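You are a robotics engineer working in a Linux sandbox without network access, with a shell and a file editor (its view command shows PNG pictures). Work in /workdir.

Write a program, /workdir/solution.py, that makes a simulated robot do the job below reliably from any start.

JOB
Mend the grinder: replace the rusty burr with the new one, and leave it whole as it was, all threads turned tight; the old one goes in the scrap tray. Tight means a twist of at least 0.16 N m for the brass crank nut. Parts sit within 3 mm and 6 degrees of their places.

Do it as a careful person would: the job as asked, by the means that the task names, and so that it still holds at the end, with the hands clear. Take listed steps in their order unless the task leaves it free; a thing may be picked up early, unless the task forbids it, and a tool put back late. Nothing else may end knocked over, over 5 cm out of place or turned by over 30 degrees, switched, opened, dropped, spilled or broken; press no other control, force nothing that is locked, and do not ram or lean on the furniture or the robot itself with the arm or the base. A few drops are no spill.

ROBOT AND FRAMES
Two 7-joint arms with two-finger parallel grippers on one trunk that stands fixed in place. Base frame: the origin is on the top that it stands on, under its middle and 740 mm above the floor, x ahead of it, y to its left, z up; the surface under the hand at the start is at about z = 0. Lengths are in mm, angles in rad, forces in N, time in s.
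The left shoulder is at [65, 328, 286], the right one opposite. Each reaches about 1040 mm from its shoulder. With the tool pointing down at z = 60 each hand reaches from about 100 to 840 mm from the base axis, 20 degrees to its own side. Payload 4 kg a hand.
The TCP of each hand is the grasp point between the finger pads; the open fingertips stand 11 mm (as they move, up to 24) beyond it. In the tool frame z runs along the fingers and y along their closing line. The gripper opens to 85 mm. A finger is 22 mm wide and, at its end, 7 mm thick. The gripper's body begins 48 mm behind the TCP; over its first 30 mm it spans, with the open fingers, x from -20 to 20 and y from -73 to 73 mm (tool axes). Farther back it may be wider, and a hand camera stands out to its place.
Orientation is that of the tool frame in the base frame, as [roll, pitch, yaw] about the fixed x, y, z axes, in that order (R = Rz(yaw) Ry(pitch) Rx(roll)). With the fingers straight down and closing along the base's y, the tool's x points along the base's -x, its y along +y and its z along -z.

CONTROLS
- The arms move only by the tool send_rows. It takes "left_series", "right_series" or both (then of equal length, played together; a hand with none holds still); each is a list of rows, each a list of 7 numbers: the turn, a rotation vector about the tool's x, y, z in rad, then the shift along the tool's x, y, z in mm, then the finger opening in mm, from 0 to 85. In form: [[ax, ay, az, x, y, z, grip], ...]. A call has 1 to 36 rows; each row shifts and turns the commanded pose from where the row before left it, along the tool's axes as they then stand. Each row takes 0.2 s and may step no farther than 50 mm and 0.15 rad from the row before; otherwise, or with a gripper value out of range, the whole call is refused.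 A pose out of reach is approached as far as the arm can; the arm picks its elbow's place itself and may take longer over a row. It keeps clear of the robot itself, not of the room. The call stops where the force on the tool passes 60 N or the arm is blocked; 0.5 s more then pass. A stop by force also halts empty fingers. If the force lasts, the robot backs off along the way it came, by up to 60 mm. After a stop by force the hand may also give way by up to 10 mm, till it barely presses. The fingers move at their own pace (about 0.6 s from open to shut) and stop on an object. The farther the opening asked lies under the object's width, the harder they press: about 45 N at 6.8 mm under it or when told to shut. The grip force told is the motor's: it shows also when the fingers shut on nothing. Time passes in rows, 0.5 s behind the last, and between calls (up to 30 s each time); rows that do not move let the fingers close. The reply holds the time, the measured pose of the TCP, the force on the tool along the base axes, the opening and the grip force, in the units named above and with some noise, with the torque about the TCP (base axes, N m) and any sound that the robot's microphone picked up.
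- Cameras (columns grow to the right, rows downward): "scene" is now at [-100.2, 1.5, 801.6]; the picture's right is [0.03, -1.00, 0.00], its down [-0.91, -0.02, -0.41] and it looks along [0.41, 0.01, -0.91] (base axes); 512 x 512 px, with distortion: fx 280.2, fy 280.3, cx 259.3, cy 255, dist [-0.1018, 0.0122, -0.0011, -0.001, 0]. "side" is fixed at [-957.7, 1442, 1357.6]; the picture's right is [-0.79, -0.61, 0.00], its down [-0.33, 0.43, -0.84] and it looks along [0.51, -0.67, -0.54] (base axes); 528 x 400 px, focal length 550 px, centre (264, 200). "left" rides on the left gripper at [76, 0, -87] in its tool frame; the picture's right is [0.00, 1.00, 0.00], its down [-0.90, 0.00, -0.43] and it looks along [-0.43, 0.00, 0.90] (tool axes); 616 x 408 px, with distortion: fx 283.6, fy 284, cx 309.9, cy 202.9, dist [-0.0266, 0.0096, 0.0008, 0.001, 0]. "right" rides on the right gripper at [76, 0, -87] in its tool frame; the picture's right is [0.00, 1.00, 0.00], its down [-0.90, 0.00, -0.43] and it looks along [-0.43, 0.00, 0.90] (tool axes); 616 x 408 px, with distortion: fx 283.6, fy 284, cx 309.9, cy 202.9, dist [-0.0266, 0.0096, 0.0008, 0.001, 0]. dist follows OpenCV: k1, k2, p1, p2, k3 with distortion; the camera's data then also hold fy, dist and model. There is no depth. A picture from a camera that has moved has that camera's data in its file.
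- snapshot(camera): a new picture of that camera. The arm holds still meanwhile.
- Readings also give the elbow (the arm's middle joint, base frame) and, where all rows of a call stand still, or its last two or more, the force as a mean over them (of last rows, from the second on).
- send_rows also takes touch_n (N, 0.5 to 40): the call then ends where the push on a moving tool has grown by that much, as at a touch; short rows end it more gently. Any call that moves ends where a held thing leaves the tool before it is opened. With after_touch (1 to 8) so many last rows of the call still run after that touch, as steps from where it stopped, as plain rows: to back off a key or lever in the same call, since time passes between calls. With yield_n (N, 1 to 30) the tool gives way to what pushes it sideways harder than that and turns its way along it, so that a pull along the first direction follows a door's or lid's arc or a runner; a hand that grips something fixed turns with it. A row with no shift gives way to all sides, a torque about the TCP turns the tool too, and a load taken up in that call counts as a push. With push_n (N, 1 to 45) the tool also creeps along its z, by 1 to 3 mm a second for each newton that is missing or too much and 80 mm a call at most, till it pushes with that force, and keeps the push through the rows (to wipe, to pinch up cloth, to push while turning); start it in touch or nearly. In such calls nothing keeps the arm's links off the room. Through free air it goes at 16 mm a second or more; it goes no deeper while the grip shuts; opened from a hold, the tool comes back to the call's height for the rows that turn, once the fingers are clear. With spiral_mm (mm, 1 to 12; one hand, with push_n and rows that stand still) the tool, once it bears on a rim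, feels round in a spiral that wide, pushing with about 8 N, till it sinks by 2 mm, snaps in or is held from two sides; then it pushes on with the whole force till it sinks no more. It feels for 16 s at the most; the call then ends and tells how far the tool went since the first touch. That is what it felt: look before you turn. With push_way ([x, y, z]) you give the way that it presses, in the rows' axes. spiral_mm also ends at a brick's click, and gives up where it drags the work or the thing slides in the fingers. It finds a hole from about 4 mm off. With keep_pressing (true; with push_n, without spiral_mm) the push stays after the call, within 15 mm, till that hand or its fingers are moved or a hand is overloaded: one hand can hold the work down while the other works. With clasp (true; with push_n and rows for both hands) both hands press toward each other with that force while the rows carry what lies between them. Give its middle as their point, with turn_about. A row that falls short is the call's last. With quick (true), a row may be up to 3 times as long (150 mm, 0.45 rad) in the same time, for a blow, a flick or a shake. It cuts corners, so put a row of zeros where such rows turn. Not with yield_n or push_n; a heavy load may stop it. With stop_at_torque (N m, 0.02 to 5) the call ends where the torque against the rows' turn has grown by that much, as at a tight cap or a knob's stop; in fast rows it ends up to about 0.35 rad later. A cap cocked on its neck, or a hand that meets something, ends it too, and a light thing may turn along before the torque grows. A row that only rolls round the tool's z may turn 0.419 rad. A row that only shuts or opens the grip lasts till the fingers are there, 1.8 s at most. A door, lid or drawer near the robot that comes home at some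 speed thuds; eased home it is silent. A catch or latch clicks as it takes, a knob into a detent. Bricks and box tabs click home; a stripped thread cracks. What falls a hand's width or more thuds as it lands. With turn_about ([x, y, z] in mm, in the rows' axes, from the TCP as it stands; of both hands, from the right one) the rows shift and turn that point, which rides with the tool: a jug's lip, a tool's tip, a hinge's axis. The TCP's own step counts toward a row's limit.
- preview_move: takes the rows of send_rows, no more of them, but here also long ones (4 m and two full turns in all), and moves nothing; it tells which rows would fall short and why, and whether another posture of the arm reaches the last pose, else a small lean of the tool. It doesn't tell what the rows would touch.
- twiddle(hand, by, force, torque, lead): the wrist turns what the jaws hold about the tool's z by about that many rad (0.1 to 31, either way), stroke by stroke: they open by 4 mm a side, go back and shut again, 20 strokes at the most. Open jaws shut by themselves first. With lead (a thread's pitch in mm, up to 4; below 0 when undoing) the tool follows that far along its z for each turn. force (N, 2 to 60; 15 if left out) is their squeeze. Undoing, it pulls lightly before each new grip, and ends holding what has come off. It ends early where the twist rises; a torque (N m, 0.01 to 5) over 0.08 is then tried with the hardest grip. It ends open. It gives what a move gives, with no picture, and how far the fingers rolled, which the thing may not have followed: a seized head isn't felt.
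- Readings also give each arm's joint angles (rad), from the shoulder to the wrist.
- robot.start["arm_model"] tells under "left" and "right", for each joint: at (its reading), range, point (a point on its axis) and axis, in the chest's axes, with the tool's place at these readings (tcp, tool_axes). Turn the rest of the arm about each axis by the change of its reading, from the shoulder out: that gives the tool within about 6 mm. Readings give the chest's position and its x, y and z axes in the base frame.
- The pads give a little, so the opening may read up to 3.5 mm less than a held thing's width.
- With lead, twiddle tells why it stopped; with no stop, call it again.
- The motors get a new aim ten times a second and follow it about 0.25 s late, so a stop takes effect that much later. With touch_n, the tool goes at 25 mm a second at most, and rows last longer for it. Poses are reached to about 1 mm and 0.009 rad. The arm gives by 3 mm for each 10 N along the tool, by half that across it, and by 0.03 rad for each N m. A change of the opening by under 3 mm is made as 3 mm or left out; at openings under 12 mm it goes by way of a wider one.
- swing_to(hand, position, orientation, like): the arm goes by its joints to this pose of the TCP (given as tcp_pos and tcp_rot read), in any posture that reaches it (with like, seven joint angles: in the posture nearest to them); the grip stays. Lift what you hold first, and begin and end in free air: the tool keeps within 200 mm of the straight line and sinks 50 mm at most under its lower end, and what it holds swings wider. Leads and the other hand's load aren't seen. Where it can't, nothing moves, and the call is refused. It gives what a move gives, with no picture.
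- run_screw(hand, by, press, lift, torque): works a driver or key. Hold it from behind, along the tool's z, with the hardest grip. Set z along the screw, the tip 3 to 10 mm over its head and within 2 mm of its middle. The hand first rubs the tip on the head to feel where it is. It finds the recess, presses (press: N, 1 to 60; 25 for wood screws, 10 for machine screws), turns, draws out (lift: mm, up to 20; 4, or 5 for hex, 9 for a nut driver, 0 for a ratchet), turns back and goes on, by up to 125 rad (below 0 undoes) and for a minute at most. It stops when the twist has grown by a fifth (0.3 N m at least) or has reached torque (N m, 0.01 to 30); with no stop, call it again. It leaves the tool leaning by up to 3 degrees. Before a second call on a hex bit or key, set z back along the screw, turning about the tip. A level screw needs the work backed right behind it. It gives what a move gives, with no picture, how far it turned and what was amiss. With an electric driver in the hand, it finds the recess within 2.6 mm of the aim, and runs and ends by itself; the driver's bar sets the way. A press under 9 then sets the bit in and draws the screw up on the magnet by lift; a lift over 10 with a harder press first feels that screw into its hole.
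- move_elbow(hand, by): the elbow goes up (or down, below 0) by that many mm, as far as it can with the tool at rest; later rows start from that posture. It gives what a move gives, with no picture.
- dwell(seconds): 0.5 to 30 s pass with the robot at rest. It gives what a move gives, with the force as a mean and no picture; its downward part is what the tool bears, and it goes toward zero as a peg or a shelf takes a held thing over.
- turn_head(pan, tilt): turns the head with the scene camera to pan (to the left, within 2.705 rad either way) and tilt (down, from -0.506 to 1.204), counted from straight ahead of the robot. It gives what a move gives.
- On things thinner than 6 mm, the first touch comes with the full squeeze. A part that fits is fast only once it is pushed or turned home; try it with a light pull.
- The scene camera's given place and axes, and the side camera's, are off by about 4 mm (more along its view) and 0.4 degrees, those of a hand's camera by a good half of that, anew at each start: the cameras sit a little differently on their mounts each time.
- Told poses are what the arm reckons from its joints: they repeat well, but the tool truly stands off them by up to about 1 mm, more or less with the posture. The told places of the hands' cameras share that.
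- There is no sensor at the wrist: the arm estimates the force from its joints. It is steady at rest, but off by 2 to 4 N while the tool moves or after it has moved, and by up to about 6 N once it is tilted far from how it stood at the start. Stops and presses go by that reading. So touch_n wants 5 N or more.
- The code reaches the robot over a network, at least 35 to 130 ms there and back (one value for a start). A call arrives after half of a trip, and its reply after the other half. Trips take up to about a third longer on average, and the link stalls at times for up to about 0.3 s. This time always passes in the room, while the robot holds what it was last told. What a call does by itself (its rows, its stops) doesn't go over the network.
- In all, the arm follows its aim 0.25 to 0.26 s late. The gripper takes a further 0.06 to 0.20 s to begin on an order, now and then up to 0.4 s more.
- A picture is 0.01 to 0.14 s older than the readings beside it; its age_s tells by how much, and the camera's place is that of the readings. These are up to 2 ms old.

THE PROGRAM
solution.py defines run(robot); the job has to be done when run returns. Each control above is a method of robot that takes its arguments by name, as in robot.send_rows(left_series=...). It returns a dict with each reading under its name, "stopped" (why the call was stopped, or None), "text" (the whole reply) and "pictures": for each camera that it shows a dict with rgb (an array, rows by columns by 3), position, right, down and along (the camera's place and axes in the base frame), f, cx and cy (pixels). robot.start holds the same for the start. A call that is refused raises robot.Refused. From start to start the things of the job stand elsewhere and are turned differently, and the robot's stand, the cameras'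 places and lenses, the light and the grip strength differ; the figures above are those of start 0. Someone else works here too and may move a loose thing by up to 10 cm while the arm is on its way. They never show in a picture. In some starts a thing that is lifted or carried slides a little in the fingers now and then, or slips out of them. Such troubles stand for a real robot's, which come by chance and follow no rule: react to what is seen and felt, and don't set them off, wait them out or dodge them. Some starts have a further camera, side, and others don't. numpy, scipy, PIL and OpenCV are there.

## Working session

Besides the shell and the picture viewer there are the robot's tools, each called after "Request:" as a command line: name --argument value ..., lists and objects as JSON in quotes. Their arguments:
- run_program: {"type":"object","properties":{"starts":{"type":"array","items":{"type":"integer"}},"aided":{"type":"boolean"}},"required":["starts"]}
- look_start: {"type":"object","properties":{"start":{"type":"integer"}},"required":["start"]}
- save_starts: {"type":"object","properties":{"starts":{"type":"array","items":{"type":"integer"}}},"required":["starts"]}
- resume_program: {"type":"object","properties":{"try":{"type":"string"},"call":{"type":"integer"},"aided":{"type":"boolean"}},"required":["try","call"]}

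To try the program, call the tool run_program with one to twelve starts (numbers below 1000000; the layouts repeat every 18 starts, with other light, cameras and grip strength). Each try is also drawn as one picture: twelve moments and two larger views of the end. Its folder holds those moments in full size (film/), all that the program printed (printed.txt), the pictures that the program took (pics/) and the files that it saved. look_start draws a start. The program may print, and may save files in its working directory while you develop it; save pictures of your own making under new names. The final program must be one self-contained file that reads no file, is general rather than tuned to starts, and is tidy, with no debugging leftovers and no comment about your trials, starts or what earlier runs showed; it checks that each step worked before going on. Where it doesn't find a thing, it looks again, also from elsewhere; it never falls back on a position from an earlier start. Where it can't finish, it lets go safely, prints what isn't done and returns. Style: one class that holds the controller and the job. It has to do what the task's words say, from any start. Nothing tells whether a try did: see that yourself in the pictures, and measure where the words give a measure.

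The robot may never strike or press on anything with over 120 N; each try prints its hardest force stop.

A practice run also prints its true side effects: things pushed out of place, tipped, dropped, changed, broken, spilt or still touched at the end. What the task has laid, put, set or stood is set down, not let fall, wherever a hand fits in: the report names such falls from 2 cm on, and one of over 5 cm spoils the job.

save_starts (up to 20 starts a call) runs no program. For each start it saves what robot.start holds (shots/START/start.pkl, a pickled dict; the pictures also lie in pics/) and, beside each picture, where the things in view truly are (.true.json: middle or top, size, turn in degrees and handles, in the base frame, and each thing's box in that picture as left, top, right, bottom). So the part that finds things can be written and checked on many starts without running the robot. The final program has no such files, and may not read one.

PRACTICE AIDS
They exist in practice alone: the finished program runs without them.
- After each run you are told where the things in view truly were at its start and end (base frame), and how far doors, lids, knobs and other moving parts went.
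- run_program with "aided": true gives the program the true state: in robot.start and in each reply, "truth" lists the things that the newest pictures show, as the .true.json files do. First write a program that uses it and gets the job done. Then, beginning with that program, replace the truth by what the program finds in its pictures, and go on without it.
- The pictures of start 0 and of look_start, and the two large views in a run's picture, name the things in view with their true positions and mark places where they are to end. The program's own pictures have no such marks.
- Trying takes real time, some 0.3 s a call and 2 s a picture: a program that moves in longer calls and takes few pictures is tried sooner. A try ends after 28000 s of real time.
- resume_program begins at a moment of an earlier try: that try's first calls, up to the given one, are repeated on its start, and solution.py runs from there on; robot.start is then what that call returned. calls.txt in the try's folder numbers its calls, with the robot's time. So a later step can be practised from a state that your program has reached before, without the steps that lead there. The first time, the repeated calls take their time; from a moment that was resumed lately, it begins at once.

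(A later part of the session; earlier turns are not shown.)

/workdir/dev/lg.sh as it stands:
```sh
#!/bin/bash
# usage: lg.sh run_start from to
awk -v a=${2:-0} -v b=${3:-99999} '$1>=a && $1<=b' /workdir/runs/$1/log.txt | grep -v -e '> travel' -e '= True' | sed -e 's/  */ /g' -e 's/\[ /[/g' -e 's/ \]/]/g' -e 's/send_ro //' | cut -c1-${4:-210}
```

```bash
cd /workdir && dev/lg.sh 039_start78 484 600 170 | head -90; grep -c . runs/039_start72/log.txt; grep -e Setback -e 'raised' -e RAISED runs/039_start72/log.txt | cut -c1-150 | head -40
```

```text
 484.7 !! SLID old burr [-6.2 0.2 16.4] -> [-133.3 -14.7 186.3] true [529.0, -78.0, 11.0] 17.0 180
 484.7 #250 11 [518.7 -90.2 240.] w 60.0 F [-0.7 -1.3 0.8] q [0.8 0.5 -0. 1.6 0.7 1.1 -1.9] ez 651 est-true [-6. -15.2 212.] tilt 180 heard: thud
 484.7 !! SABOTAGE old burr
 484.7 !! RAISED Setback the old burr was let go
 484.7 > recover
 485.7 #251 1 [518.7 -90.2 239.9] w 72.0 F [-0.7 -1.3 0.7] q [0.8 0.5 -0. 1.6 0.7 1.1 -1.9] ez 651 
 486.5 #252 1 15 [518.7 -90.2 240.] w 72.0 F [-0.8 -1.2 0.7] q [0.8 0.5 -0. 1.6 0.7 1.1 -1.9] ez 651 
 487.7 #253 1 [518.7 -90.2 239.9] w 85.1 F [-0.7 -1.2 0.7] q [0.8 0.5 -0. 1.6 0.7 1.1 -1.9] ez 651 
 487.7 > seek old burr
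 487.7 > search old burr
 487.7 > glance old burr
 487.7 > overlook
 492.5 #254 20 [522.2 -92.3 270.1] w 85.1 F [0.7 -1.7 0.5] q [0.2 0.6 -0.5 1.2 0.3 1.4 -0.1] ez 639 
 492.5 #255 PIC 37
 492.5 > locate old burr inf
 492.5 refine old burr 0 share 0.12 [518.3 -93.8 -0.] tilt 0.0 est-true [-10.7 -15.8 -0.] tilt 180
 492.5 > identify old burr 0.12008207386791257
 492.5 spot old burr 0 score 1.00 [521. -79.5 0.] est-true [-8. -1.5 0.] tilt 180
 492.5 refine old burr 0 share 0.73 [526.7 -80. -0.] tilt 0.0 est-true [-2.3 -2. -0.] tilt 180
 492.5 spot old burr 1 score 1.00 [519.8 -79.1 0.] est-true [-7.3 -1.5 11.] tilt 180
 492.5 refine old burr 1 share 0.62 [524.6 -87.9 -0.] tilt 0.0 est-true [-3.5 -8.2 11.] tilt 180
 492.5 spot old burr 2 score 1.00 [520.6 -79.5 0.] est-true [-8.4 -1.5 0.] tilt 180
 492.5 refine old burr 2 share 0.80 [528.9 -79.4 -0.] tilt 0.0 est-true [-0.1 -1.4 -0.] tilt 180
 492.5 spot old burr 0 score 0.52 [546.2 -77.5 4.] est-true [17.2 0.5 4.] tilt 180
 492.5 refine old burr 0 share 0.71 [529.5 -79.2 4.] tilt 0.0 est-true [0.5 -1.2 4.] tilt 180
 492.5 spot old burr 1 score 0.44 [566.8 -71.2 4.] est-true [35.8 6.9 15.] tilt 180
 492.5 refine old burr 1 share 0.46 [573.1 -61.2 4.] tilt 0.0 est-true [45.9 16.1 15.] tilt 180
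 492.5 spot old burr 2 score 0.24 [576. -78. 4.] est-true [47. 0. 4.] tilt 180
 492.5 refine old burr 2 share 0.26 [574. -69.4 4.] tilt 0.0 est-true [45. 8.6 4.] tilt 180
 492.5 spot old burr 0 score 0.41 [450.2 -143.8 72.] est-true [-78.8 -65.8 72.] tilt 180
 492.5 refine old burr 0 share 0.19 [457.7 -153.4 72.] tilt 0.0 est-true [-71.3 -75.4 72.] tilt 180
 492.5 spot old burr 2 score 0.44 [448.5 -145.1 72.] est-true [-80.5 -67.1 72.] tilt 180
 492.5 refine old burr 2 share 0.21 [457.5 -156.7 72.] tilt 0.0 est-true [-71.5 -78.7 72.] tilt 180
 492.5 IDENT old burr 0.80 variant 2 est-true [-0.1 -1.4 -0.] tilt 180
 492.5 > overlook
 497.3 #256 14 [528.3 -79.3 270.2] w 85.1 F [1.1 0.9 0.8] q [0.4 0.6 -0.1 1.2 0. 1.4 -1.6] ez 642 
 497.3 #257 PIC 38
 497.3 > locate old burr inf
 497.3 refine old burr 2 share 0.87 [528.9 -80. -0.1] tilt 0.0 est-true [-0.1 -2. -0.1] tilt 180
 497.3 > identify old burr 0.8695652173913043
 497.3 spot old burr 0 score 1.00 [521.7 -78.2 0.] est-true [-7.3 -0.2 0.] tilt 180
 497.3 refine old burr 0 share 0.73 [528.2 -79. 0.] tilt 0.0 est-true [-0.8 -1. 0.] tilt 180
 497.3 spot old burr 1 score 1.00 [520.1 -81.4 0.] est-true [-7. -3.8 11.] tilt 180
 497.3 refine old burr 1 share 0.54 [527.1 -91.6 -0.] tilt 0.0 est-true [-1.6 -11.7 11.] tilt 180
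 497.3 spot old burr 2 score 1.00 [521.5 -79.1 0.] est-true [-7.5 -1.1 0.] tilt 180
 497.3 refine old burr 2 share 0.89 [528.9 -80. -0.1] tilt 0.0 est-true [-0.1 -2. -0.1] tilt 180
 497.3 spot old burr 0 score 0.42 [661.2 -18. 4.] est-true [132.2 60. 4.] tilt 180
 497.3 refine old burr 0 share 0.30 [659.7 -24. 4.] tilt 0.0 est-true [130.7 54. 4.] tilt 180
 497.3 spot old burr 1 score 0.67 [550. -78.8 4.] est-true [19.9 0.9 15.] tilt 180
 497.3 refine old burr 1 share 0.61 [539.6 -84.2 4.] tilt 0.0 est-true [8.7 -5.8 15.] tilt 180
 497.3 spot old burr 2 score 0.41 [666.2 -15.5 4.] est-true [137.2 62.5 4.] tilt 180
 497.3 refine old burr 2 share 0.28 [656.3 -27.4 4.] tilt 0.0 est-true [127.3 50.6 4.] tilt 180
 497.3 spot old burr 0 score 0.43 [447.7 -155.4 72.] est-true [-81.3 -77.4 72.] tilt 180
 497.3 refine old burr 0 share 0.19 [454.9 -166.7 72.] tilt 0.0 est-true [-74.1 -88.7 72.] tilt 180
 497.3 spot old burr 2 score 0.45 [446.6 -154.1 72.] est-true [-82.4 -76.1 72.] tilt 180
 497.3 refine old burr 2 share 0.19 [455.2 -164. 72.] tilt 0.0 est-true [-73.8 -86. 72.] tilt 180
 497.3 IDENT old burr 0.89 variant 2 est-true [-0.1 -2. -0.1] tilt 180
 497.3 > scrap
 497.3 > take old burr
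 497.3 > approach old burr
 499.8 #258 1 [528.4 -79.4 269.9] w 65.9 F [1.1 1. 0.8] q [0.4 0.6 -0.1 1.2 0. 1.4 -1.6] ez 642 
 505.0 #259 22 [535.6 -79.6 139.7] w 65.9 F [0. -0.1 0.9] q [0.3 1.2 -0.4 0.6 0.1 1.9 -0.5] ez 442 
 507.4 #260 5 12 [535.8 -80.1 95.3] w 65.9 F [1. 0.4 1.4] q [0.3 1.2 -0.4 0.6 0.1 1.9 -0.5] ez 426 
 507.4 > find old burr
 507.4 #261 PIC 39
 507.4 > locate old burr
 507.4 refine old burr 2 share 0.71 [529.7 -77.9 0.2] tilt 0.0 est-true [0.7 0.1 0.2] tilt 180
 507.4 > identify old burr 0.7064179770760682
 507.4 spot old burr 0 score 1.00 [515.1 -79. 0.] est-true [-13.9 -1. 0.] tilt 180
 507.4 refine old burr 0 share 0.31 [510.6 -75.6 -0.] tilt 0.0 est-true [-18.4 2.4 -0.] tilt 180
 507.4 spot old burr 1 score 1.00 [530.1 -75.7 0.] est-true [3.1 1.9 11.] tilt 180
 507.4 refine old burr 1 share 0.40 [535.7 -79. -0.2] tilt 0.0 est-true [8.7 -0.9 10.8] tilt 180
 507.4 spot old burr 2 score 1.00 [517.2 -78.5 0.] est-true [-11.8 -0.5 0.] tilt 180
 507.4 refine old burr 2 share 0.69 [529.8 -77.9 0.2] tilt 0.0 est-true [0.8 0.1 0.2] tilt 180
 507.4 spot old burr 0 score 0.37 [592. -102. 4.] est-true [63. -24. 4.] tilt 180
 507.4 refine old burr 0 share 0.12 [580.5 -90.2 4.] tilt 0.0 est-true [51.5 -12.2 4.] tilt 180
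 507.4 spot old burr 1 score 1.00 [547.5 -68.8 4.] est-true [17.1 7.8 15.] tilt 180
 507.4 refine old burr 1 share 0.36 [554.1 -78.7 3.9] tilt 0.0 est-true [23.1 -0.9 14.9] tilt 180
 507.4 spot old burr 2 score 0.56 [555.5 -76.2 4.] est-true [26.5 1.8 4.] tilt 180
 507.4 refine old burr 2 share 0.14 [550. -74.6 4.] tilt 0.0 est-true [21. 3.4 4.] tilt 180
 507.4 IDENT old burr 0.71 variant 2 est-true [0.7 0.1 0.2] tilt 180
 509.5 #262 1 [535.4 -77.9 96.5] w 65.9 F [1.5 -0.2 1.2] q [0.3 1.2 -0.4 0.6 0.1 1.9 -0.5] ez 425 
 512.2 #263 6 8 [535.5 -77.4 45.1] w 65.9 F [1.6 -0.9 0.8] q [0.3 1.3 -0.4 0.6 0.1 1.8 -0.5] ez 398 
 513.0 #264 1 [536.7 -78.4 44.3] w 65.9 F [1.8 -0.5 0.9] q [0.3 1.3 -0.4 0.6 0.1 1.8 -0.5] ez 397 
 513.8 #265 1 [536.6 -78.2 44.1] w 65.9 F [1.6 0.3 1.2] q [0.3 1.3 -0.4 0.6 0.1 1.8 -0.5] ez 395 
 514.6 #266 1 [536.5 -77.4 44.] w 65.9 F [1. 0.3 1.4] q [0.3 1.3 -0.4 0.6 0.1 1.8 -0.5] ez 395 
 515.4 #267 1 [536.4 -78.5 44.] w 65.9 F [1.8 1.1 1.4] q [0.3 1.3 -0.4 0.6 0.1 1.8 -0.5] ez 396 
 516.2 #268 1 [536.8 -77.5 44.1] w 65.9 F [0.2 0.6 1.] q [0.3 1.3 -0.4 0.6 0.1 1.8 -0.5] ez 396 
 516.2 > find old burr 2.5
 516.2 #269 PIC 40
4181
 183.9     !! RAISED Setback the nut was let go
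 301.8     !! RAISED Setback the crank has slipped out of the fingers
 351.7      !! RAISED Setback the crank has slipped out of the fingers
 441.4     !! RAISED Setback the fingers met something above the crank
 544.8      !! RAISED Setback the crank has slipped out of the fingers
 663.7     !! RAISED Setback the fingers met something above the crank
1460.5    !! RAISED Setback the crank has slipped out of the fingers
1744.3    !! RAISED NoWay the arm finds no way to its aim
1782.7      !! RAISED NoWay the arm finds no way to its aim
```

```bash
cd /workdir && dev/lg.sh 039_start78 516 600 170 | grep -v -e spot -e refine | head -70; dev/lg.sh 039_start73 782 900 170 | grep -v -e spot -e refine -e '> ' | head -70
```

```text
 516.2 #268 1 [536.8 -77.5 44.1] w 65.9 F [0.2 0.6 1.] q [0.3 1.3 -0.4 0.6 0.1 1.8 -0.5] ez 396 
 516.2 > find old burr 2.5
 516.2 #269 PIC 40
 516.2 > locate old burr
 516.2 > identify old burr 0.6252566986785523
 516.2 IDENT old burr 0.63 variant 2 est-true [0.5 -0.1 0.3] tilt 180
 519.6 #270 7 7 [535.5 -77.6 26.] w 65.9 F [1.3 -0.3 2.2] q [0.3 1.3 -0.4 0.6 0.1 1.8 -0.5] ez 387 
 519.6 > close_on old burr
 521.3 #271 1 [536.5 -77.9 26.8] w 42.4 F [1.8 0.1 2.8] q [0.3 1.3 -0.4 0.6 0.1 1.8 -0.5] ez 387 
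 521.3 GRIP -0.6 0.0 43.6
 523.1 #272 7 [535.7 -78.2 95.] w 35.2 F [-0.1 -0.4 -1.2] q [0.3 1.2 -0.4 0.6 0.1 1.9 -0.5] ez 424 est-true [-1.2 -0.2 68.5] tilt 180 stopped in row 7 (right hand): the h
 523.1 !! RAISED Setback the old burr has slipped out of the fingers
 523.1 > recover
 524.1 #273 1 [535.8 -78. 95.3] w 47.2 F [-0.2 -0.5 -0.9] q [0.3 1.2 -0.4 0.6 0.1 1.9 -0.5] ez 423 
 529.2 #274 19 15 [536.2 -78.9 201.9] w 47.2 F [2.9 -0.8 -1.] q [0.3 1.1 -0.4 0.5 0.1 2. -0.5] ez 466 right hand out of reach, approached as far as the arm can: row 15 (r
 529.2 !! RAISED Setback the arm fell short of its aim
 529.2 > recover
 530.2 #275 1 [536.3 -79. 202.] w 59.2 F [2.8 -0.8 -1.] q [0.3 1.1 -0.4 0.5 0.1 2. -0.5] ez 466 
 531.4 #276 5 15 [537.7 -79.5 210.7] w 59.2 F [2.2 -1.7 0.8] q [0.3 1.1 -0.4 0.5 0.1 2.1 -0.5] ez 470 right hand out of reach, approached as far as the arm can: row 2 (ro
 531.4 !! RAISED Setback the arm fell short of its aim
 531.4 > recover
 532.8 #277 1 [537.7 -79.5 210.7] w 71.2 F [2.2 -1.7 0.8] q [0.3 1.1 -0.4 0.5 0.1 2.1 -0.5] ez 470 
 533.9 #278 4 15 [538.6 -79.6 219.] w 71.2 F [1.4 -0.8 1.2] q [0.3 1.1 -0.4 0.5 0.1 2. -0.5] ez 477 right hand out of reach, approached as far as the arm can: row 2 (row 
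 533.9 !! RAISED Setback the arm fell short of its aim
 533.9 > recover
 534.9 #279 1 [538.6 -79.6 219.] w 83.2 F [1.4 -0.8 1.1] q [0.3 1.1 -0.4 0.5 0.1 2. -0.5] ez 477 
 536.0 #280 3 15 [539.2 -79.7 227.6] w 83.2 F [0.6 -1. 1.8] q [0.3 1.1 -0.4 0.5 0.1 2.1 -0.6] ez 482 right hand out of reach, approached as far as the arm can: row 2 (row
 536.0 !! RAISED Setback the arm fell short of its aim
 536.0 > recover
 536.8 #281 1 [539.2 -79.7 227.4] w 83.2 F [0.6 -1. 1.8] q [0.3 1.1 -0.4 0.5 0.1 2.1 -0.6] ez 482 
 537.9 #282 2 15 [539.1 -79.9 233.9] w 83.2 F [1.6 0.3 0.9] q [0.3 1.1 -0.4 0.5 0.1 2.1 -0.6] ez 487 right hand out of reach, approached as far as the arm can: row 2 (row
 537.9 !! RAISED Setback the arm fell short of its aim
 537.9 > recover
 538.7 #283 1 [539.2 -79.9 233.8] w 83.2 F [1.6 0.3 0.9] q [0.3 1.1 -0.4 0.5 0.1 2.1 -0.6] ez 487 
 539.5 #284 1 15 [539.4 -80.4 240.4] w 83.2 F [1.5 -1.8 0.] q [0.3 1.1 -0.4 0.5 0.1 2.1 -0.6] ez 491 
 540.4 #285 1 [539.6 -80.5 240.9] w 83.2 F [1.7 -1.8 0.6] q [0.3 1.1 -0.4 0.5 0.1 2.1 -0.6] ez 491 
 540.4 > seek old burr
 540.4 > search old burr
 540.4 > glance old burr
 540.4 > overlook
 540.4 ! unreachable [539.2 -80.2 270.] [528.8 -78.2 270.] z [0.0, 0.0, -1.0] 9 row 1 (row 1: joint 6 at its end (1 is at the shoulder); short by 29.0 mm and 0.017 rad; a
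 540.4 !! RAISED NoWay the arm finds no way to its aim
 540.4 = False
 540.4 ! unreachable [539.2 -80.2 270.] [350. -284.7 510.9] z [0.0, 0.0, -1.0] 15 row 1 (row 1: joint 6 at its end (1 is at the shoulder); short by 29.0 mm and 0.017 rad;
 540.4 !! RAISED NoWay the arm finds no way to its aim
 540.4 > recover
 541.7 #286 1 [539.6 -80.5 240.7] w 83.2 F [1.7 -1.8 0.6] q [0.3 1.1 -0.4 0.5 0.1 2.1 -0.6] ez 491 
 542.5 #287 1 15 [539.6 -80.5 240.8] w 83.2 F [1.7 -1.9 0.6] q [0.3 1.1 -0.4 0.5 0.1 2.1 -0.6] ez 491 
 543.4 #288 1 [539.6 -80.5 240.8] w 83.2 F [1.8 -1.9 0.6] q [0.3 1.1 -0.4 0.5 0.1 2.1 -0.6] ez 491 
 543.4 > seek old burr
 543.4 > search old burr
 543.4 > glance old burr
 543.4 > overlook
 543.4 ! unreachable [539.6 -80.5 270.] [528.8 -78.2 270.] z [0.0, 0.0, -1.0] 9 row 1 (row 1: joint 6 at its end (1 is at the shoulder); short by 29.0 mm and 0.017 rad; a
 543.4 !! RAISED NoWay the arm finds no way to its aim
 543.4 = False
 543.4 ! unreachable [539.6 -80.5 270.] [350. -284.7 510.9] z [0.0, 0.0, -1.0] 15 row 1 (row 1: joint 6 at its end (1 is at the shoulder); short by 29.0 mm and 0.017 rad;
 543.4 !! RAISED NoWay the arm finds no way to its aim
 543.4 > recover
 544.7 #289 1 [539.6 -80.5 240.8] w 83.2 F [1.7 -1.9 0.6] q [0.3 1.1 -0.4 0.5 0.1 2.1 -0.6] ez 491 
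 545.5 #290 1 15 [539.6 -80.5 240.8] w 83.2 F [1.7 -1.8 0.6] q [0.3 1.1 -0.4 0.5 0.1 2.1 -0.6] ez 491 
 546.4 #291 1 [539.6 -80.5 240.8] w 83.2 F [1.7 -1.9 0.6] q [0.3 1.1 -0.4 0.5 0.1 2.1 -0.6] ez 491 
 546.4 > seek old burr
 546.4 > search old burr
 546.4 > glance old burr
 546.4 > overlook
 546.4 ! unreachable [539.6 -80.5 270.] [528.8 -78.2 270.] z [0.0, 0.0, -1.0] 9 row 1 (row 1: joint 6 at its end (1 is at the shoulder); short by 29.0 mm and 0.017 rad; a
 546.4 !! RAISED NoWay the arm finds no way to its aim
 546.4 = False
 546.4 ! unreachable [539.6 -80.5 270.] [350. -284.7 510.9] z [0.0, 0.0, -1.0] 15 row 1 (row 1: joint 6 at its end (1 is at the shoulder); short by 29.0 mm and 0.017 rad;
 782.6 #372 7 7 [661.8 -184.3 23.] w 66.3 F [1.3 0.2 1.4] q [0.4 1. 0.4 1.2 -0.4 1. 1.4] ez 496 
 783.8 #373 1 [663.3 -184.1 26.1] w 35.9 F [2.9 0.2 5.4] q [0.4 1. 0.4 1.2 -0.4 1. 1.4] ez 497 
 785.3 #374 1 [663.3 -184.1 26.] w 66.0 F [2.2 0.5 1.2] q [0.4 1. 0.4 1.2 -0.4 1. 1.4] ez 498 
 785.3 !! RAISED Setback the fingers did not close on the old burr
 786.3 #375 1 [663.3 -184.2 26.] w 78.0 F [2.2 0.6 1.2] q [0.4 1. 0.4 1.2 -0.4 1. 1.4] ez 498 
 795.5 #376 27 15 [663.8 -184. 236.8] w 78.0 F [1.7 -0.3 -2.9] q [0.4 0.8 0.5 0.9 -0.3 1.5 1.3] ez 566 
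 796.4 #377 1 [663.8 -184. 236.5] w 85.3 F [1.9 0.1 -2.] q [0.4 0.8 0.5 0.8 -0.3 1.5 1.3] ez 565 
 799.3 #378 11 [662.8 -183.6 267.3] w 85.3 F [1. 1.8 1.6] q [0.5 0.9 0.7 0.8 -0.5 1.6 0.2] ez 558 
 799.3 #379 PIC 64
 799.3 IDENT old burr 0.54 variant 1 est-true [-3.2 -1.3 -1.] tilt 47
 804.9 #380 19 [658.9 -174.3 269.2] w 85.3 F [2.8 1.9 1.5] q [0.3 0.8 0.3 0.8 -0.2 1.6 2.3] ez 575 
 804.9 #381 PIC 65
 804.9 IDENT old burr 0.72 variant 1 est-true [-6.5 2.8 -1.] tilt 47
 807.1 #382 1 [659.2 -174.2 269.4] w 43.9 F [2.1 1.5 0.6] q [0.3 0.8 0.3 0.8 -0.2 1.6 2.3] ez 573 
 815.0 #383 36 [659. -165.3 139.5] w 43.9 F [1.2 1.5 1.2] q [0.7 1.2 1.2 0.7 -0.7 1.7 -1.8] ez 424 
 815.9 #384 2 [659.2 -165.1 139.9] w 43.9 F [-0.2 -0.4 -0.9] q [0.7 1.2 1.2 0.6 -0.7 1.8 -1.9] ez 421 
 817.9 #385 4 12 [658.6 -165.1 104.2] w 43.9 F [-0.2 0.1 0.4] q [0.7 1.3 1.1 0.7 -0.7 1.7 -1.9] ez 407 
 817.9 #386 PIC 66
 817.9 IDENT old burr 0.52 variant 1 est-true [-4.8 1.5 2.9] tilt 47
 819.9 #387 1 [661.1 -167.7 109.2] w 43.9 F [-0.4 0.5 -0.6] q [0.6 1.3 1.1 0.6 -0.8 1.8 -2.1] ez 401 
 822.4 #388 6 8 [661.2 -166.8 58.6] w 43.9 F [0.2 -0.2 1.1] q [0.6 1.3 1.1 0.6 -0.8 1.7 -2.1] ez 373 
 823.2 #389 1 [661.3 -166.7 56.7] w 43.9 F [0. -0.3 1.] q [0.6 1.3 1.1 0.6 -0.8 1.7 -2.1] ez 372 
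 823.9 #390 1 [661.5 -166.6 58.] w 43.9 F [2.7 0.3 -0.7] q [0.6 1.3 1.1 0.7 -0.8 1.7 -2.1] ez 375 
 824.7 #391 1 [661.5 -167.7 56.7] w 43.9 F [0.3 -0.2 -0.4] q [0.6 1.3 1.2 0.7 -0.8 1.7 -2.1] ez 375 
 825.4 #392 1 [661.3 -167.5 56.6] w 43.9 F [1.9 0. -0.3] q [0.6 1.3 1.1 0.6 -0.8 1.7 -2.1] ez 373 
 825.4 #393 PIC 67
 825.4 IDENT old burr 0.52 variant 0 est-true [3.7 0.2 -12.] tilt 47
 825.4 = False
 827.5 #394 1 [661.5 -167.6 56.8] w 61.9 F [1.9 0. -0.3] q [0.6 1.3 1.1 0.6 -0.8 1.7 -2.1] ez 373 
 829.6 #395 7 [667.9 -167.1 97.4] w 61.9 F [-0.9 -0.6 0.] q [0.8 1.4 1.3 0.6 -0.6 1.7 -1.8] ez 353 
 831.9 #396 move_el 60.857362746131685 [668. -168. 97.3] w 61.9 F [0.3 1. 0.3] q [0.6 1.3 0.5 0.6 0.1 1.6 -2.] ez 408 
 831.9 #397 PIC 68
 831.9 IDENT old burr 0.47 variant 1 est-true [-5. 0.8 -1.] tilt 47
 831.9 = False
 831.9 ! unreachable [668. -168. 270.] [667.7 -172.8 270.] z [0.0, 0.0, -1.0] 15 row 1 (row 1: joint 6 at its end (1 is at the shoulder); short by 9.0 mm and 0.0 rad; ano
 831.9 ! unreachable [668. -168. 300.] [667.7 -172.8 270.] z [0.0, 0.0, -1.0] 15 row 1, 2, 3, 4 (row 1: joint 6 at its end (1 is at the shoulder); short by 39.0 mm and 0.
 831.9 !! RAISED NoWay the arm finds no way to its aim
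 831.9 = False
 831.9 ! unreachable [668. -168. 270.] [350.2 -284.7 510.9] z [0.0, 0.0, -1.0] 26 row 1 (row 1: joint 6 at its end (1 is at the shoulder); short by 9.0 mm and 0.0 rad; an
 831.9 ! unreachable [668. -168. 300.] [350.2 -284.7 510.9] z [0.0, 0.0, -1.0] 26 row 1 (row 1: joint 6 at its end (1 is at the shoulder); short by 39.0 mm and 0.0 rad; a
 831.9 !! RAISED NoWay the arm finds no way to its aim
 834.4 #398 1 [667.8 -167.8 97.1] w 74.1 F [0.4 1. 0.3] q [0.7 1.3 0.5 0.6 0.1 1.6 -2.] ez 408 
 840.7 #399 18 15 [667.6 -169. 240.6] w 74.1 F [-0.2 -0.4 0.6] q [0.6 1.2 0.5 0.3 0.2 2. -1.8] ez 437 
 841.6 #400 1 [667.6 -168.2 240.] w 84.8 F [0. 0.3 0.8] q [0.6 1.2 0.5 0.3 0.2 2. -1.8] ez 437 
 841.6 ! unreachable [667.8 -168.5 270.] [667.7 -172.8 270.] z [0.0, 0.0, -1.0] 15 row 1 (row 1: joint 6 at its end (1 is at the shoulder); short by 8.0 mm and 0.0 rad; a
 841.6 ! unreachable [667.8 -168.5 300.] [667.7 -172.8 270.] z [0.0, 0.0, -1.0] 15 row 1, 2, 3, 4 (row 1: joint 6 at its end (1 is at the shoulder); short by 39.0 mm and 
 841.6 !! RAISED NoWay the arm finds no way to its aim
 841.6 = False
 841.6 ! unreachable [667.8 -168.5 270.] [350.2 -284.7 510.9] z [0.0, 0.0, -1.0] 26 row 1 (row 1: joint 6 at its end (1 is at the shoulder); short by 8.0 mm and 0.0 rad; 
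 841.6 ! unreachable [667.8 -168.5 300.] [350.2 -284.7 510.9] z [0.0, 0.0, -1.0] 26 row 1 (row 1: joint 6 at its end (1 is at the shoulder); short by 39.0 mm and 0.0 rad;
 841.6 !! RAISED NoWay the arm finds no way to its aim
 842.9 #401 1 [667.6 -168.1 240.2] w 84.8 F [-0.1 0.3 0.7] q [0.6 1.2 0.5 0.3 0.2 2. -1.8] ez 437 
 843.6 #402 1 15 [667.6 -168.1 240.2] w 84.8 F [-0.1 0.3 0.7] q [0.6 1.2 0.5 0.3 0.2 2. -1.8] ez 437 
 844.4 #403 1 [667.6 -168.1 240.2] w 84.8 F [-0.1 0.2 0.6] q [0.6 1.2 0.5 0.3 0.2 2. -1.8] ez 437 
 844.4 ! unreachable [667.6 -168.2 270.] [667.7 -172.8 270.] z [0.0, 0.0, -1.0] 15 row 1 (row 1: joint 6 at its end (1 is at the shoulder); short by 8.0 mm and 0.0 rad; a
 844.4 ! unreachable [667.6 -168.2 300.] [667.7 -172.8 270.] z [0.0, 0.0, -1.0] 15 row 1, 2, 3, 4 (row 1: joint 6 at its end (1 is at the shoulder); short by 38.0 mm and 
 844.4 !! RAISED NoWay the arm finds no way to its aim
 844.4 = False
 844.4 ! unreachable [667.6 -168.2 270.] [350.2 -284.7 510.9] z [0.0, 0.0, -1.0] 26 row 1 (row 1: joint 6 at its end (1 is at the shoulder); short by 8.0 mm and 0.0 rad; 
 844.4 ! unreachable [667.6 -168.2 300.] [350.2 -284.7 510.9] z [0.0, 0.0, -1.0] 26 row 1 (row 1: joint 6 at its end (1 is at the shoulder); short by 38.0 mm and 0.0 rad;
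 844.4 !! RAISED NoWay the arm finds no way to its aim
 845.6 #404 1 [667.6 -168.1 240.2] w 84.8 F [0. 0.2 0.7] q [0.6 1.2 0.5 0.3 0.2 2. -1.8] ez 437 
 846.4 #405 1 15 [667.6 -168.1 240.2] w 84.8 F [-0.1 0.2 0.7] q [0.6 1.2 0.5 0.3 0.2 2. -1.8] ez 437 
 847.1 #406 1 [667.6 -168.1 240.2] w 84.8 F [-0.1 0.2 0.7] q [0.6 1.2 0.5 0.3 0.2 2. -1.8] ez 437 
 847.1 ! unreachable [667.6 -168.1 270.] [667.7 -172.8 270.] z [0.0, 0.0, -1.0] 15 row 1 (row 1: joint 6 at its end (1 is at the shoulder); short by 8.0 mm and 0.0 rad; a
 847.1 ! unreachable [667.6 -168.1 300.] [667.7 -172.8 270.] z [0.0, 0.0, -1.0] 15 row 1, 2, 3, 4 (row 1: joint 6 at its end (1 is at the shoulder); short by 38.0 mm and 
 847.1 !! RAISED NoWay the arm finds no way to its aim
 847.1 = False
 847.1 ! unreachable [667.6 -168.1 270.] [350.2 -284.7 510.9] z [0.0, 0.0, -1.0] 26 row 1 (row 1: joint 6 at its end (1 is at the shoulder); short by 8.0 mm and 0.0 rad; 
 847.1 ! unreachable [667.6 -168.1 300.] [350.2 -284.7 510.9] z [0.0, 0.0, -1.0] 26 row 1 (row 1: joint 6 at its end (1 is at the shoulder); short by 38.0 mm and 0.0 rad;
```

```bash
cd /workdir && dev/lg.sh 039_start72 262 560 190 | grep -v -e spot -e refine -e '> locate' -e '> find' -e '> ident' -e PIC -e '= False' | head -150
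```

```text
 263.4 #129 1 [375.5 15.5 25.5] w 28.8 F [-2. 2. 1.3] q [0.9 0.7 0.2 1.9 -0.3 0.6 0.5] ez 598 
 264.9 #130 4 [375.6 15.6 70.3] w 28.8 F [0. 1.2 0.2] q [1. 0.6 0.3 1.8 -0.3 0.7 0.5] ez 623 est-true [-0.5 1. 0.1] tilt 0 
 264.9 > measure_hold
 264.9 fit_hold share 1.00 [-0.3 -1.1 25.7] tilt 0.0 est-true [0.5 1.4 0.1] tilt 0
 264.9 fit_hold share 1.00 [-0.3 -1.1 25.7] tilt 0.1 est-true [0.5 1.4 0.1] tilt 0
 264.9 > put_aside
 266.8 #132 3 [374.1 14.5 75.6] w 28.8 F [0.3 1.8 1.] q [1. 0.6 0.3 1.8 -0.2 0.7 0.5] ez 625 est-true [1. 1.3 -0.6] tilt 0 
 266.8 > set_down
 268.9 #133 4 8 [373.7 13.3 39.] w 28.8 F [-0.8 1.4 0.1] q [1. 0.7 0.2 1.9 -0.3 0.6 0.5] ez 607 est-true [0.6 1.1 -0.2] tilt 0 
 271.4 #134 11 6 [373.5 13.6 25.4] w 28.8 F [-0.6 1.9 2.] q [0.9 0.7 0.2 1.9 -0.3 0.6 0.5] ez 599 est-true [0.4 0.4 -0.8] tilt 0 stopped in row 9 (left hand): the force on the tool changed b
 271.4 > let_go nut
 272.6 #135 1 [373.5 13.7 25.4] w 50.1 F [-0.4 2. 1.5] q [0.9 0.7 0.2 1.9 -0.3 0.6 0.5] ez 599 
 276.1 #136 8 10 [373.5 13.5 94.9] w 50.1 F [-1.2 1.1 0.1] q [1. 0.6 0.3 1.8 -0.2 0.8 0.5] ez 634 
 276.1 > remove crank
 276.1 > take crank
 276.1 > approach crank
 277.3 #138 1 [373.4 13.7 94.5] w 33.9 F [-1.3 1.2 0.2] q [1. 0.6 0.3 1.8 -0.2 0.8 0.5] ez 634 
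 284.7 #139 30 [195.6 62.9 239.4] w 33.9 F [-1.5 0.4 -0.1] q [0.2 0.1 -1. 2. 0.1 1.1 3.] ez 702 
 286.0 #140 2 12 [194.8 62.9 221.2] w 33.9 F [-2.1 1.8 2.3] q [0.3 0.2 -0.9 2. 0.2 1. 3.] ez 700 
 286.0 > on_shaft crank
 287.4 #142 1 [195. 61.7 221.3] w 33.9 F [-2. 1.6 2.3] q [0.3 0.2 -0.9 2. 0.2 1. 3.] ez 700 
 289.5 #143 4 8 [194.8 62. 186.6] w 33.9 F [-1.4 1.6 1.4] q [0.3 0.3 -0.9 2.1 0.3 0.9 2.9] ez 694 
 290.3 #144 1 [195.1 61.8 185.2] w 33.9 F [-0.7 2.4 0.7] q [0.3 0.3 -0.9 2.1 0.3 0.9 2.9] ez 694 
 292.4 #145 7 7 [195.6 61.6 166.9] w 33.9 F [-1.2 2.4 1.2] q [0.4 0.3 -0.9 2.1 0.3 0.8 2.8] ez 689 
 292.4 > close_on crank
 293.6 #146 1 [194.8 61. 167.1] w 13.2 F [-3.8 1.1 1.9] q [0.4 0.3 -0.9 2.1 0.3 0.8 2.8] ez 689 
 293.6 > draw_off
 294.4 #147 1 [194.9 62.6 168.8] w 13.2 F [-2.4 0.2 1.7] q [0.3 0.3 -0.9 2.2 0.3 0.8 2.9] ez 693 est-true [-0.8 1.5 -0.1] tilt 1 
 297.3 #148 11 12 [194.9 63.4 221.6] w 13.2 F [-0.8 1.1 0.] q [0.2 0.1 -1. 2.1 0.1 0.9 3.1] ez 703 est-true [-0.8 1.3 0.8] tilt 1 
 297.3 > measure_hold
 297.3 fit_hold share 0.52 [26.4 1.4 22.6] tilt 0.3 est-true [0.3 2. 0.6] tilt 1
 297.3 fit_hold share 0.45 [27.5 1. 20.3] tilt 0.4 est-true [-0.5 2.9 2.9] tilt 1
 297.3 > put_aside
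 301.8 !! SLID crank [-12.2 0. 5.3] -> [91.1 -54.7 217.9] true [329.0, 102.0, 24.0] -43.0 30
 301.8 #150 34 [349.5 213.8 238.1] w 0.0 F [-1.8 2.1 0.2] q [-0.3 0.1 -0.7 2. 0.1 1.1 1.8] ez 703 est-true [26.3 120.5 209.1] tilt 30 heard: thud; stopped in row 16 (left hand): the held thi
 301.8 !! RAISED Setback the crank has slipped out of the fingers
 301.8 > recover
 302.8 !! MOVED grinder crank [329.0, 102.0, 24.0] -> [319.0, 93.0, 20.0] -40.0 0
 302.8 #151 1 [349.4 213.6 238.] w 12.0 F [-1.5 1.7 0.4] q [-0.3 0.1 -0.7 2. 0.1 1.1 1.8] ez 703 
 303.6 #152 1 15 [349.4 213.4 240.2] w 12.0 F [-1.6 1.6 0.1] q [-0.3 0.1 -0.7 2. 0.1 1.1 1.8] ez 703 
 305.1 #153 1 [349.4 213.4 240.1] w 85.2 F [-1.6 1.7 0.1] q [-0.3 0.1 -0.7 2. 0.1 1.1 1.8] ez 703 
 305.1 > seek crank
 305.1 > search crank
 305.1 > glance crank
 305.1 > overlook
 308.9 #154 15 [330.8 193.5 270.3] w 85.2 F [0.5 2.2 2.8] q [-0.1 0.1 -0.6 1.9 0. 1.2 0.] ez 706 
 308.9 IDENT crank 0.89 variant 0 est-true [0.3 1.8 0.1] tilt 0
 308.9 > overlook
 315.6 #156 14 [292.1 118.2 270.1] w 85.2 F [-0.7 3. 0.8] q [0. 0.1 -0.8 1.9 0.1 1.2 1.3] ez 705 
 315.6 IDENT crank 0.95 variant 0 est-true [0.2 1.7 -0.] tilt 0
 315.6 > remove crank
 315.6 > take crank
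 315.6 > approach crank
 320.0 #158 1 [292.2 118.4 270.1] w 46.5 F [-0.8 3. 0.6] q [0. 0.1 -0.8 1.9 0.1 1.2 1.3] ez 705 
 323.3 #159 12 [347.2 71.5 269.9] w 46.5 F [-2.6 1.4 1.6] q [0.3 0.3 -0.6 1.7 0.2 1.2 -0.2] ez 691 
 330.3 #160 17 12 [346.2 71.1 108.2] w 46.5 F [-1. 1.1 1.5] q [0.4 0.5 -0.5 2. 0.3 0.7 -0.4] ez 654 
 330.3 IDENT crank 0.88 variant 0 est-true [0.6 1.7 -0.1] tilt 0
 332.9 #162 1 [347. 70.9 108.6] w 46.5 F [-1. 1.9 0.7] q [0.4 0.5 -0.5 2. 0.3 0.7 -0.3] ez 654 
 335.6 #163 6 8 [346.7 71.2 57.9] w 46.5 F [-1.5 1.9 2.9] q [0.5 0.6 -0.4 2. 0.4 0.6 -0.4] ez 630 
 336.4 #164 1 [346.7 71.3 55.7] w 46.5 F [-1. 1.9 2.2] q [0.5 0.6 -0.4 2. 0.4 0.6 -0.4] ez 630 
 337.2 #165 1 [347.6 70.4 55.8] w 46.5 F [-1.7 2.2 1.6] q [0.5 0.6 -0.4 2. 0.4 0.6 -0.4] ez 629 
 338.1 #166 1 [347.7 70.4 56.1] w 46.5 F [-1.8 2.1 1.8] q [0.5 0.6 -0.4 2. 0.4 0.6 -0.4] ez 629 
 339.0 #167 1 [347.7 71.7 55.8] w 46.5 F [-1.6 0.9 1.6] q [0.5 0.6 -0.4 2. 0.4 0.6 -0.4] ez 629 
 339.8 #168 1 [347.8 70.3 56.1] w 46.5 F [-1.1 1.9 1.5] q [0.5 0.6 -0.4 2. 0.4 0.6 -0.4] ez 630 
 339.8 IDENT crank 0.76 variant 0 est-true [0.4 2.2 -0.4] tilt 0
 343.3 #170 7 7 [347. 71.5 38.] w 46.5 F [-0.3 1.1 2.] q [0.5 0.7 -0.3 2. 0.4 0.5 -0.4] ez 619 
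 343.3 > close_on crank
 345.1 #171 1 [347. 71.5 38.2] w 24.0 F [-0.2 0.9 2.3] q [0.5 0.7 -0.3 2. 0.4 0.5 -0.4] ez 621 
 345.1 GRIP 0.0 3.14 24.0
 347.1 #172 7 [346.7 71.1 118.4] w 24.0 F [-0.2 1.2 0.7] q [0.4 0.5 -0.5 2. 0.3 0.7 -0.3] ez 657 est-true [0.3 1.1 -0.2] tilt 0 
 347.1 > put_aside
 351.7 !! SLID crank [-35.9 0.8 18.4] -> [56.1 13.3 173.9] true [703.0, 342.0, 16.0] -121.0 154
 351.7 #173 18 [663.3 300.3 189.9] w 16.5 F [0.2 2.3 1.] q [0. 0.8 -0. 1. 0. 1.3 -1.1] ez 579 est-true [-58.4 -72.9 155.3] tilt 154 stopped in row 18 (left hand): the held thing left the too
 351.7 !! RAISED Setback the crank has slipped out of the fingers
 351.7 > recover
 352.9 !! MOVED grinder crank [703.0, 342.0, 16.0] -> [712.0, 352.0, 9.0] -124.0 159
 352.9 #174 1 [663.5 300.3 190.1] w 28.5 F [-0.2 1.9 1.1] q [0. 0.8 -0. 1. 0. 1.3 -1.1] ez 580 
 355.6 #175 7 15 [663.1 300.7 240.5] w 28.5 F [-0.7 1.5 0.6] q [0. 0.8 -0. 0.9 0. 1.4 -1.1] ez 589 
 357.1 #176 1 [663.2 300.6 240.7] w 85.2 F [-0.7 1.7 0.5] q [0. 0.8 -0. 0.9 0. 1.4 -1.1] ez 589 
 357.1 > seek crank
 357.1 > search crank
 357.1 > glance crank
 357.1 > overlook
 360.1 #177 11 [626.7 238. 270.3] w 85.2 F [-0.9 1.2 1.3] q [0. 0.7 -0.3 1. 0.2 1.5 -0.1] ez 612 
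 360.1 IDENT crank 0.56 variant 0 est-true [0.4 11.1 11.] tilt 159
 360.1 > overlook
 366.2 #179 12 [734.3 391.2 270.] w 85.2 F [-1.4 0.8 2.2] q [0.1 0.9 0.2 0.7 0.2 1.5 -1.2] ez 552 
 366.2 IDENT crank 0.75 variant 0 est-true [2. 5.4 11.] tilt 159
 366.2 > remove crank
 366.2 > take crank
 366.2 > approach crank
 369.3 #181 1 [734.1 391. 269.7] w 33.6 F [-1.4 0.6 2.4] q [0.1 0.9 0.2 0.7 0.2 1.5 -1.2] ez 551 
 372.2 #182 10 [718.2 366.2 140.7] w 33.6 F [-0.8 2.3 1.3] q [-0.1 1. -0.1 0.8 0.1 1.3 -1.] ez 518 
 374.6 #183 5 12 [718.2 366.3 94.8] w 33.6 F [-1.5 1.7 1.9] q [-0.1 1. -0.1 0.8 0.1 1.3 -1.] ez 500 
 374.6 IDENT crank 0.42 variant 0 est-true [2.4 5.2 11.] tilt 159
 374.6 > search crank
 374.6 > glance crank
 374.6 > overlook
 379.7 #185 15 [731.9 388.2 270.2] w 33.6 F [0. 0.2 0.6] q [-0.2 0.7 -0.3 1.1 0.2 1.1 -0.] ez 612 
 379.7 IDENT crank 0.91 variant 0 est-true [0.3 7.4 11.] tilt 159
 379.7 > overlook
 384.4 #187 11 [731.8 388.7 269.7] w 33.6 F [0.2 1.2 2.6] q [0.1 0.9 0.2 0.7 0.2 1.5 -1.2] ez 557 
 384.4 IDENT crank 0.78 variant 0 est-true [2.5 5.7 10.9] tilt 159
 389.1 #189 10 [719.6 366.9 140.] w 33.6 F [-0.5 1.2 2.8] q [-0.1 1. -0. 0.8 0. 1.4 -1.] ez 515 
 391.5 #190 5 12 [719.2 366.6 95.3] w 33.6 F [-0.7 1.1 1.7] q [-0.1 1. -0. 0.9 0. 1.3 -1.] ez 501 
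 391.5 IDENT crank 0.41 variant 0 est-true [2.8 5.7 11.] tilt 159
 391.5 > search crank
 391.5 > glance crank
 391.5 > overlook
 396.9 #192 15 [733.4 387.7 269.7] w 33.6 F [0.8 0.9 1.5] q [-0.2 0.7 -0.3 1.1 0.2 1.1 -0.] ez 612 
 396.9 IDENT crank 0.89 variant 0 est-true [0.3 7.2 10.9] tilt 159
 396.9 > overlook
 401.5 #194 11 [733. 388.6 269.1] w 33.6 F [-0.7 1.5 1.3] q [0.1 0.9 0.2 0.7 0.2 1.5 -1.2] ez 556 
 401.5 IDENT crank 0.82 variant 0 est-true [2.2 5.6 10.9] tilt 159
 406.1 #196 10 [718.6 366.6 140.7] w 33.6 F [-1.1 0.4 0.6] q [-0.1 1. -0.1 0.8 0.1 1.4 -1.] ez 515 
 408.5 #197 5 12 [718.8 366.4 94.6] w 33.6 F [-0.7 0.6 2.1] q [-0.1 1. -0.1 0.9 0.1 1.3 -1.] ez 501 
 408.5 IDENT crank 0.42 variant 0 est-true [2.1 4.8 10.9] tilt 159
 408.5 > search crank
 408.5 > glance crank
 408.5 > overlook
 414.0 #199 15 [732.7 387.1 270.5] w 33.6 F [-1.2 1.6 0.4] q [-0.2 0.7 -0.3 1.1 0.2 1. -0.] ez 613 
 414.0 IDENT crank 0.90 variant 0 est-true [0. 7.3 10.9] tilt 159
 414.0 > overlook
 418.6 #201 11 [732.7 388.1 269.3] w 33.6 F [-0.5 1.4 2.1] q [0.1 0.9 0.2 0.7 0.2 1.5 -1.2] ez 555 
 418.6 IDENT crank 0.80 variant 0 est-true [2.1 5.8 10.8] tilt 159
 421.6 #203 1 [732.7 388.3 269.4] w 45.6 F [-0.8 1.6 2.4] q [0.1 0.9 0.2 0.7 0.2 1.5 -1.2] ez 555 
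 425.4 #204 15 [692.7 328. 269.9] w 45.6 F [-0.3 1.7 0.8] q [-0.1 0.9 -0.3 0.6 0.2 1.6 0.5] ez 554 
 432.5 #205 17 12 [692.5 327.5 108.1] w 45.6 F [-1.2 1.3 0.9] q [-0.1 1. -0.3 1. 0.3 1.2 0.4] ez 525 
 433.7 #206 1 [693.3 327.1 108.4] w 45.6 F [-2. 0.7 1.1] q [-0.1 1. -0.3 1. 0.3 1.2 0.4] ez 527 
 436.4 #207 6 8 [693.5 327.8 57.5] w 45.6 F [0.5 1.1 1.8] q [-0.1 1. -0.3 1. 0.3 1.1 0.4] ez 506 
 437.2 #208 1 [693.3 327.6 56.6] w 45.6 F [0.4 1.2 1.8] q [-0.1 1. -0.3 1. 0.3 1.1 0.4] ez 506 
 438.1 #209 1 [693.1 326.7 55.4] w 45.6 F [-0.3 0.8 1.5] q [-0.1 1. -0.3 1. 0.3 1.1 0.4] ez 505 
 438.9 #210 1 [693.2 326.7 56.5] w 45.6 F [-0.2 0.7 0.2] q [-0.1 1. -0.3 1. 0.3 1.1 0.4] ez 506 
 439.7 #211 1 [693.2 327.2 56.3] w 45.6 F [0.2 1.2 -0.1] q [-0.1 1. -0.3 1. 0.3 1.1 0.4] ez 505 
 441.4 #212 7 7 [695.1 327.2 53.3] w 45.9 F [-0.2 0.5 2.4] q [-0.1 1. -0.3 1. 0.3 1.1 0.4] ez 504 stopped in row 5 (left hand): the force on the tool changed by as much as was asked; the com
 441.4 !! RAISED Setback the fingers met something above the crank
 441.4 > recover
 442.6 !! MOVED grinder crank [712.0, 351.0, 9.0] -> [710.0, 351.0, 9.0] -125.0 159
 442.6 #213 1 [692.9 326.9 53.1] w 57.9 F [0. 1.1 1.2] q [-0.1 1. -0.3 1. 0.3 1.1 0.4] ez 504 
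 450.7 #214 24 15 [694.3 328.8 240.6] w 57.9 F [-0.2 0.8 0.1] q [-0.1 0.9 -0.3 0.7 0.2 1.6 0.5] ez 554 
 452.0 #215 1 [694.2 329.5 240.] w 84.9 F [-0.5 1.8 1.4] q [-0.1 0.9 -0.3 0.7 0.2 1.6 0.5] ez 554 
 452.0 > seek crank
 452.0 > search crank
 452.0 > glance crank
 452.0 > overlook
 454.2 #216 7 [733.2 389.8 269.5] w 84.9 F [0. 0.7 2.4] q [-0.2 0.7 -0.2 1.1 0.1 1.1 0.] ez 613 
 454.2 IDENT crank 0.72 variant 0 est-true [-0.3 7.6 10.8] tilt 159
 454.2 > overlook
 459.0 #218 11 [731.5 388.3 269.7] w 84.9 F [-0.8 1.1 1.9] q [0.1 0.9 0.2 0.7 0.1 1.5 -1.2] ez 557 
 459.0 IDENT crank 0.83 variant 0 est-true [1.1 5.8 10.8] tilt 159
```

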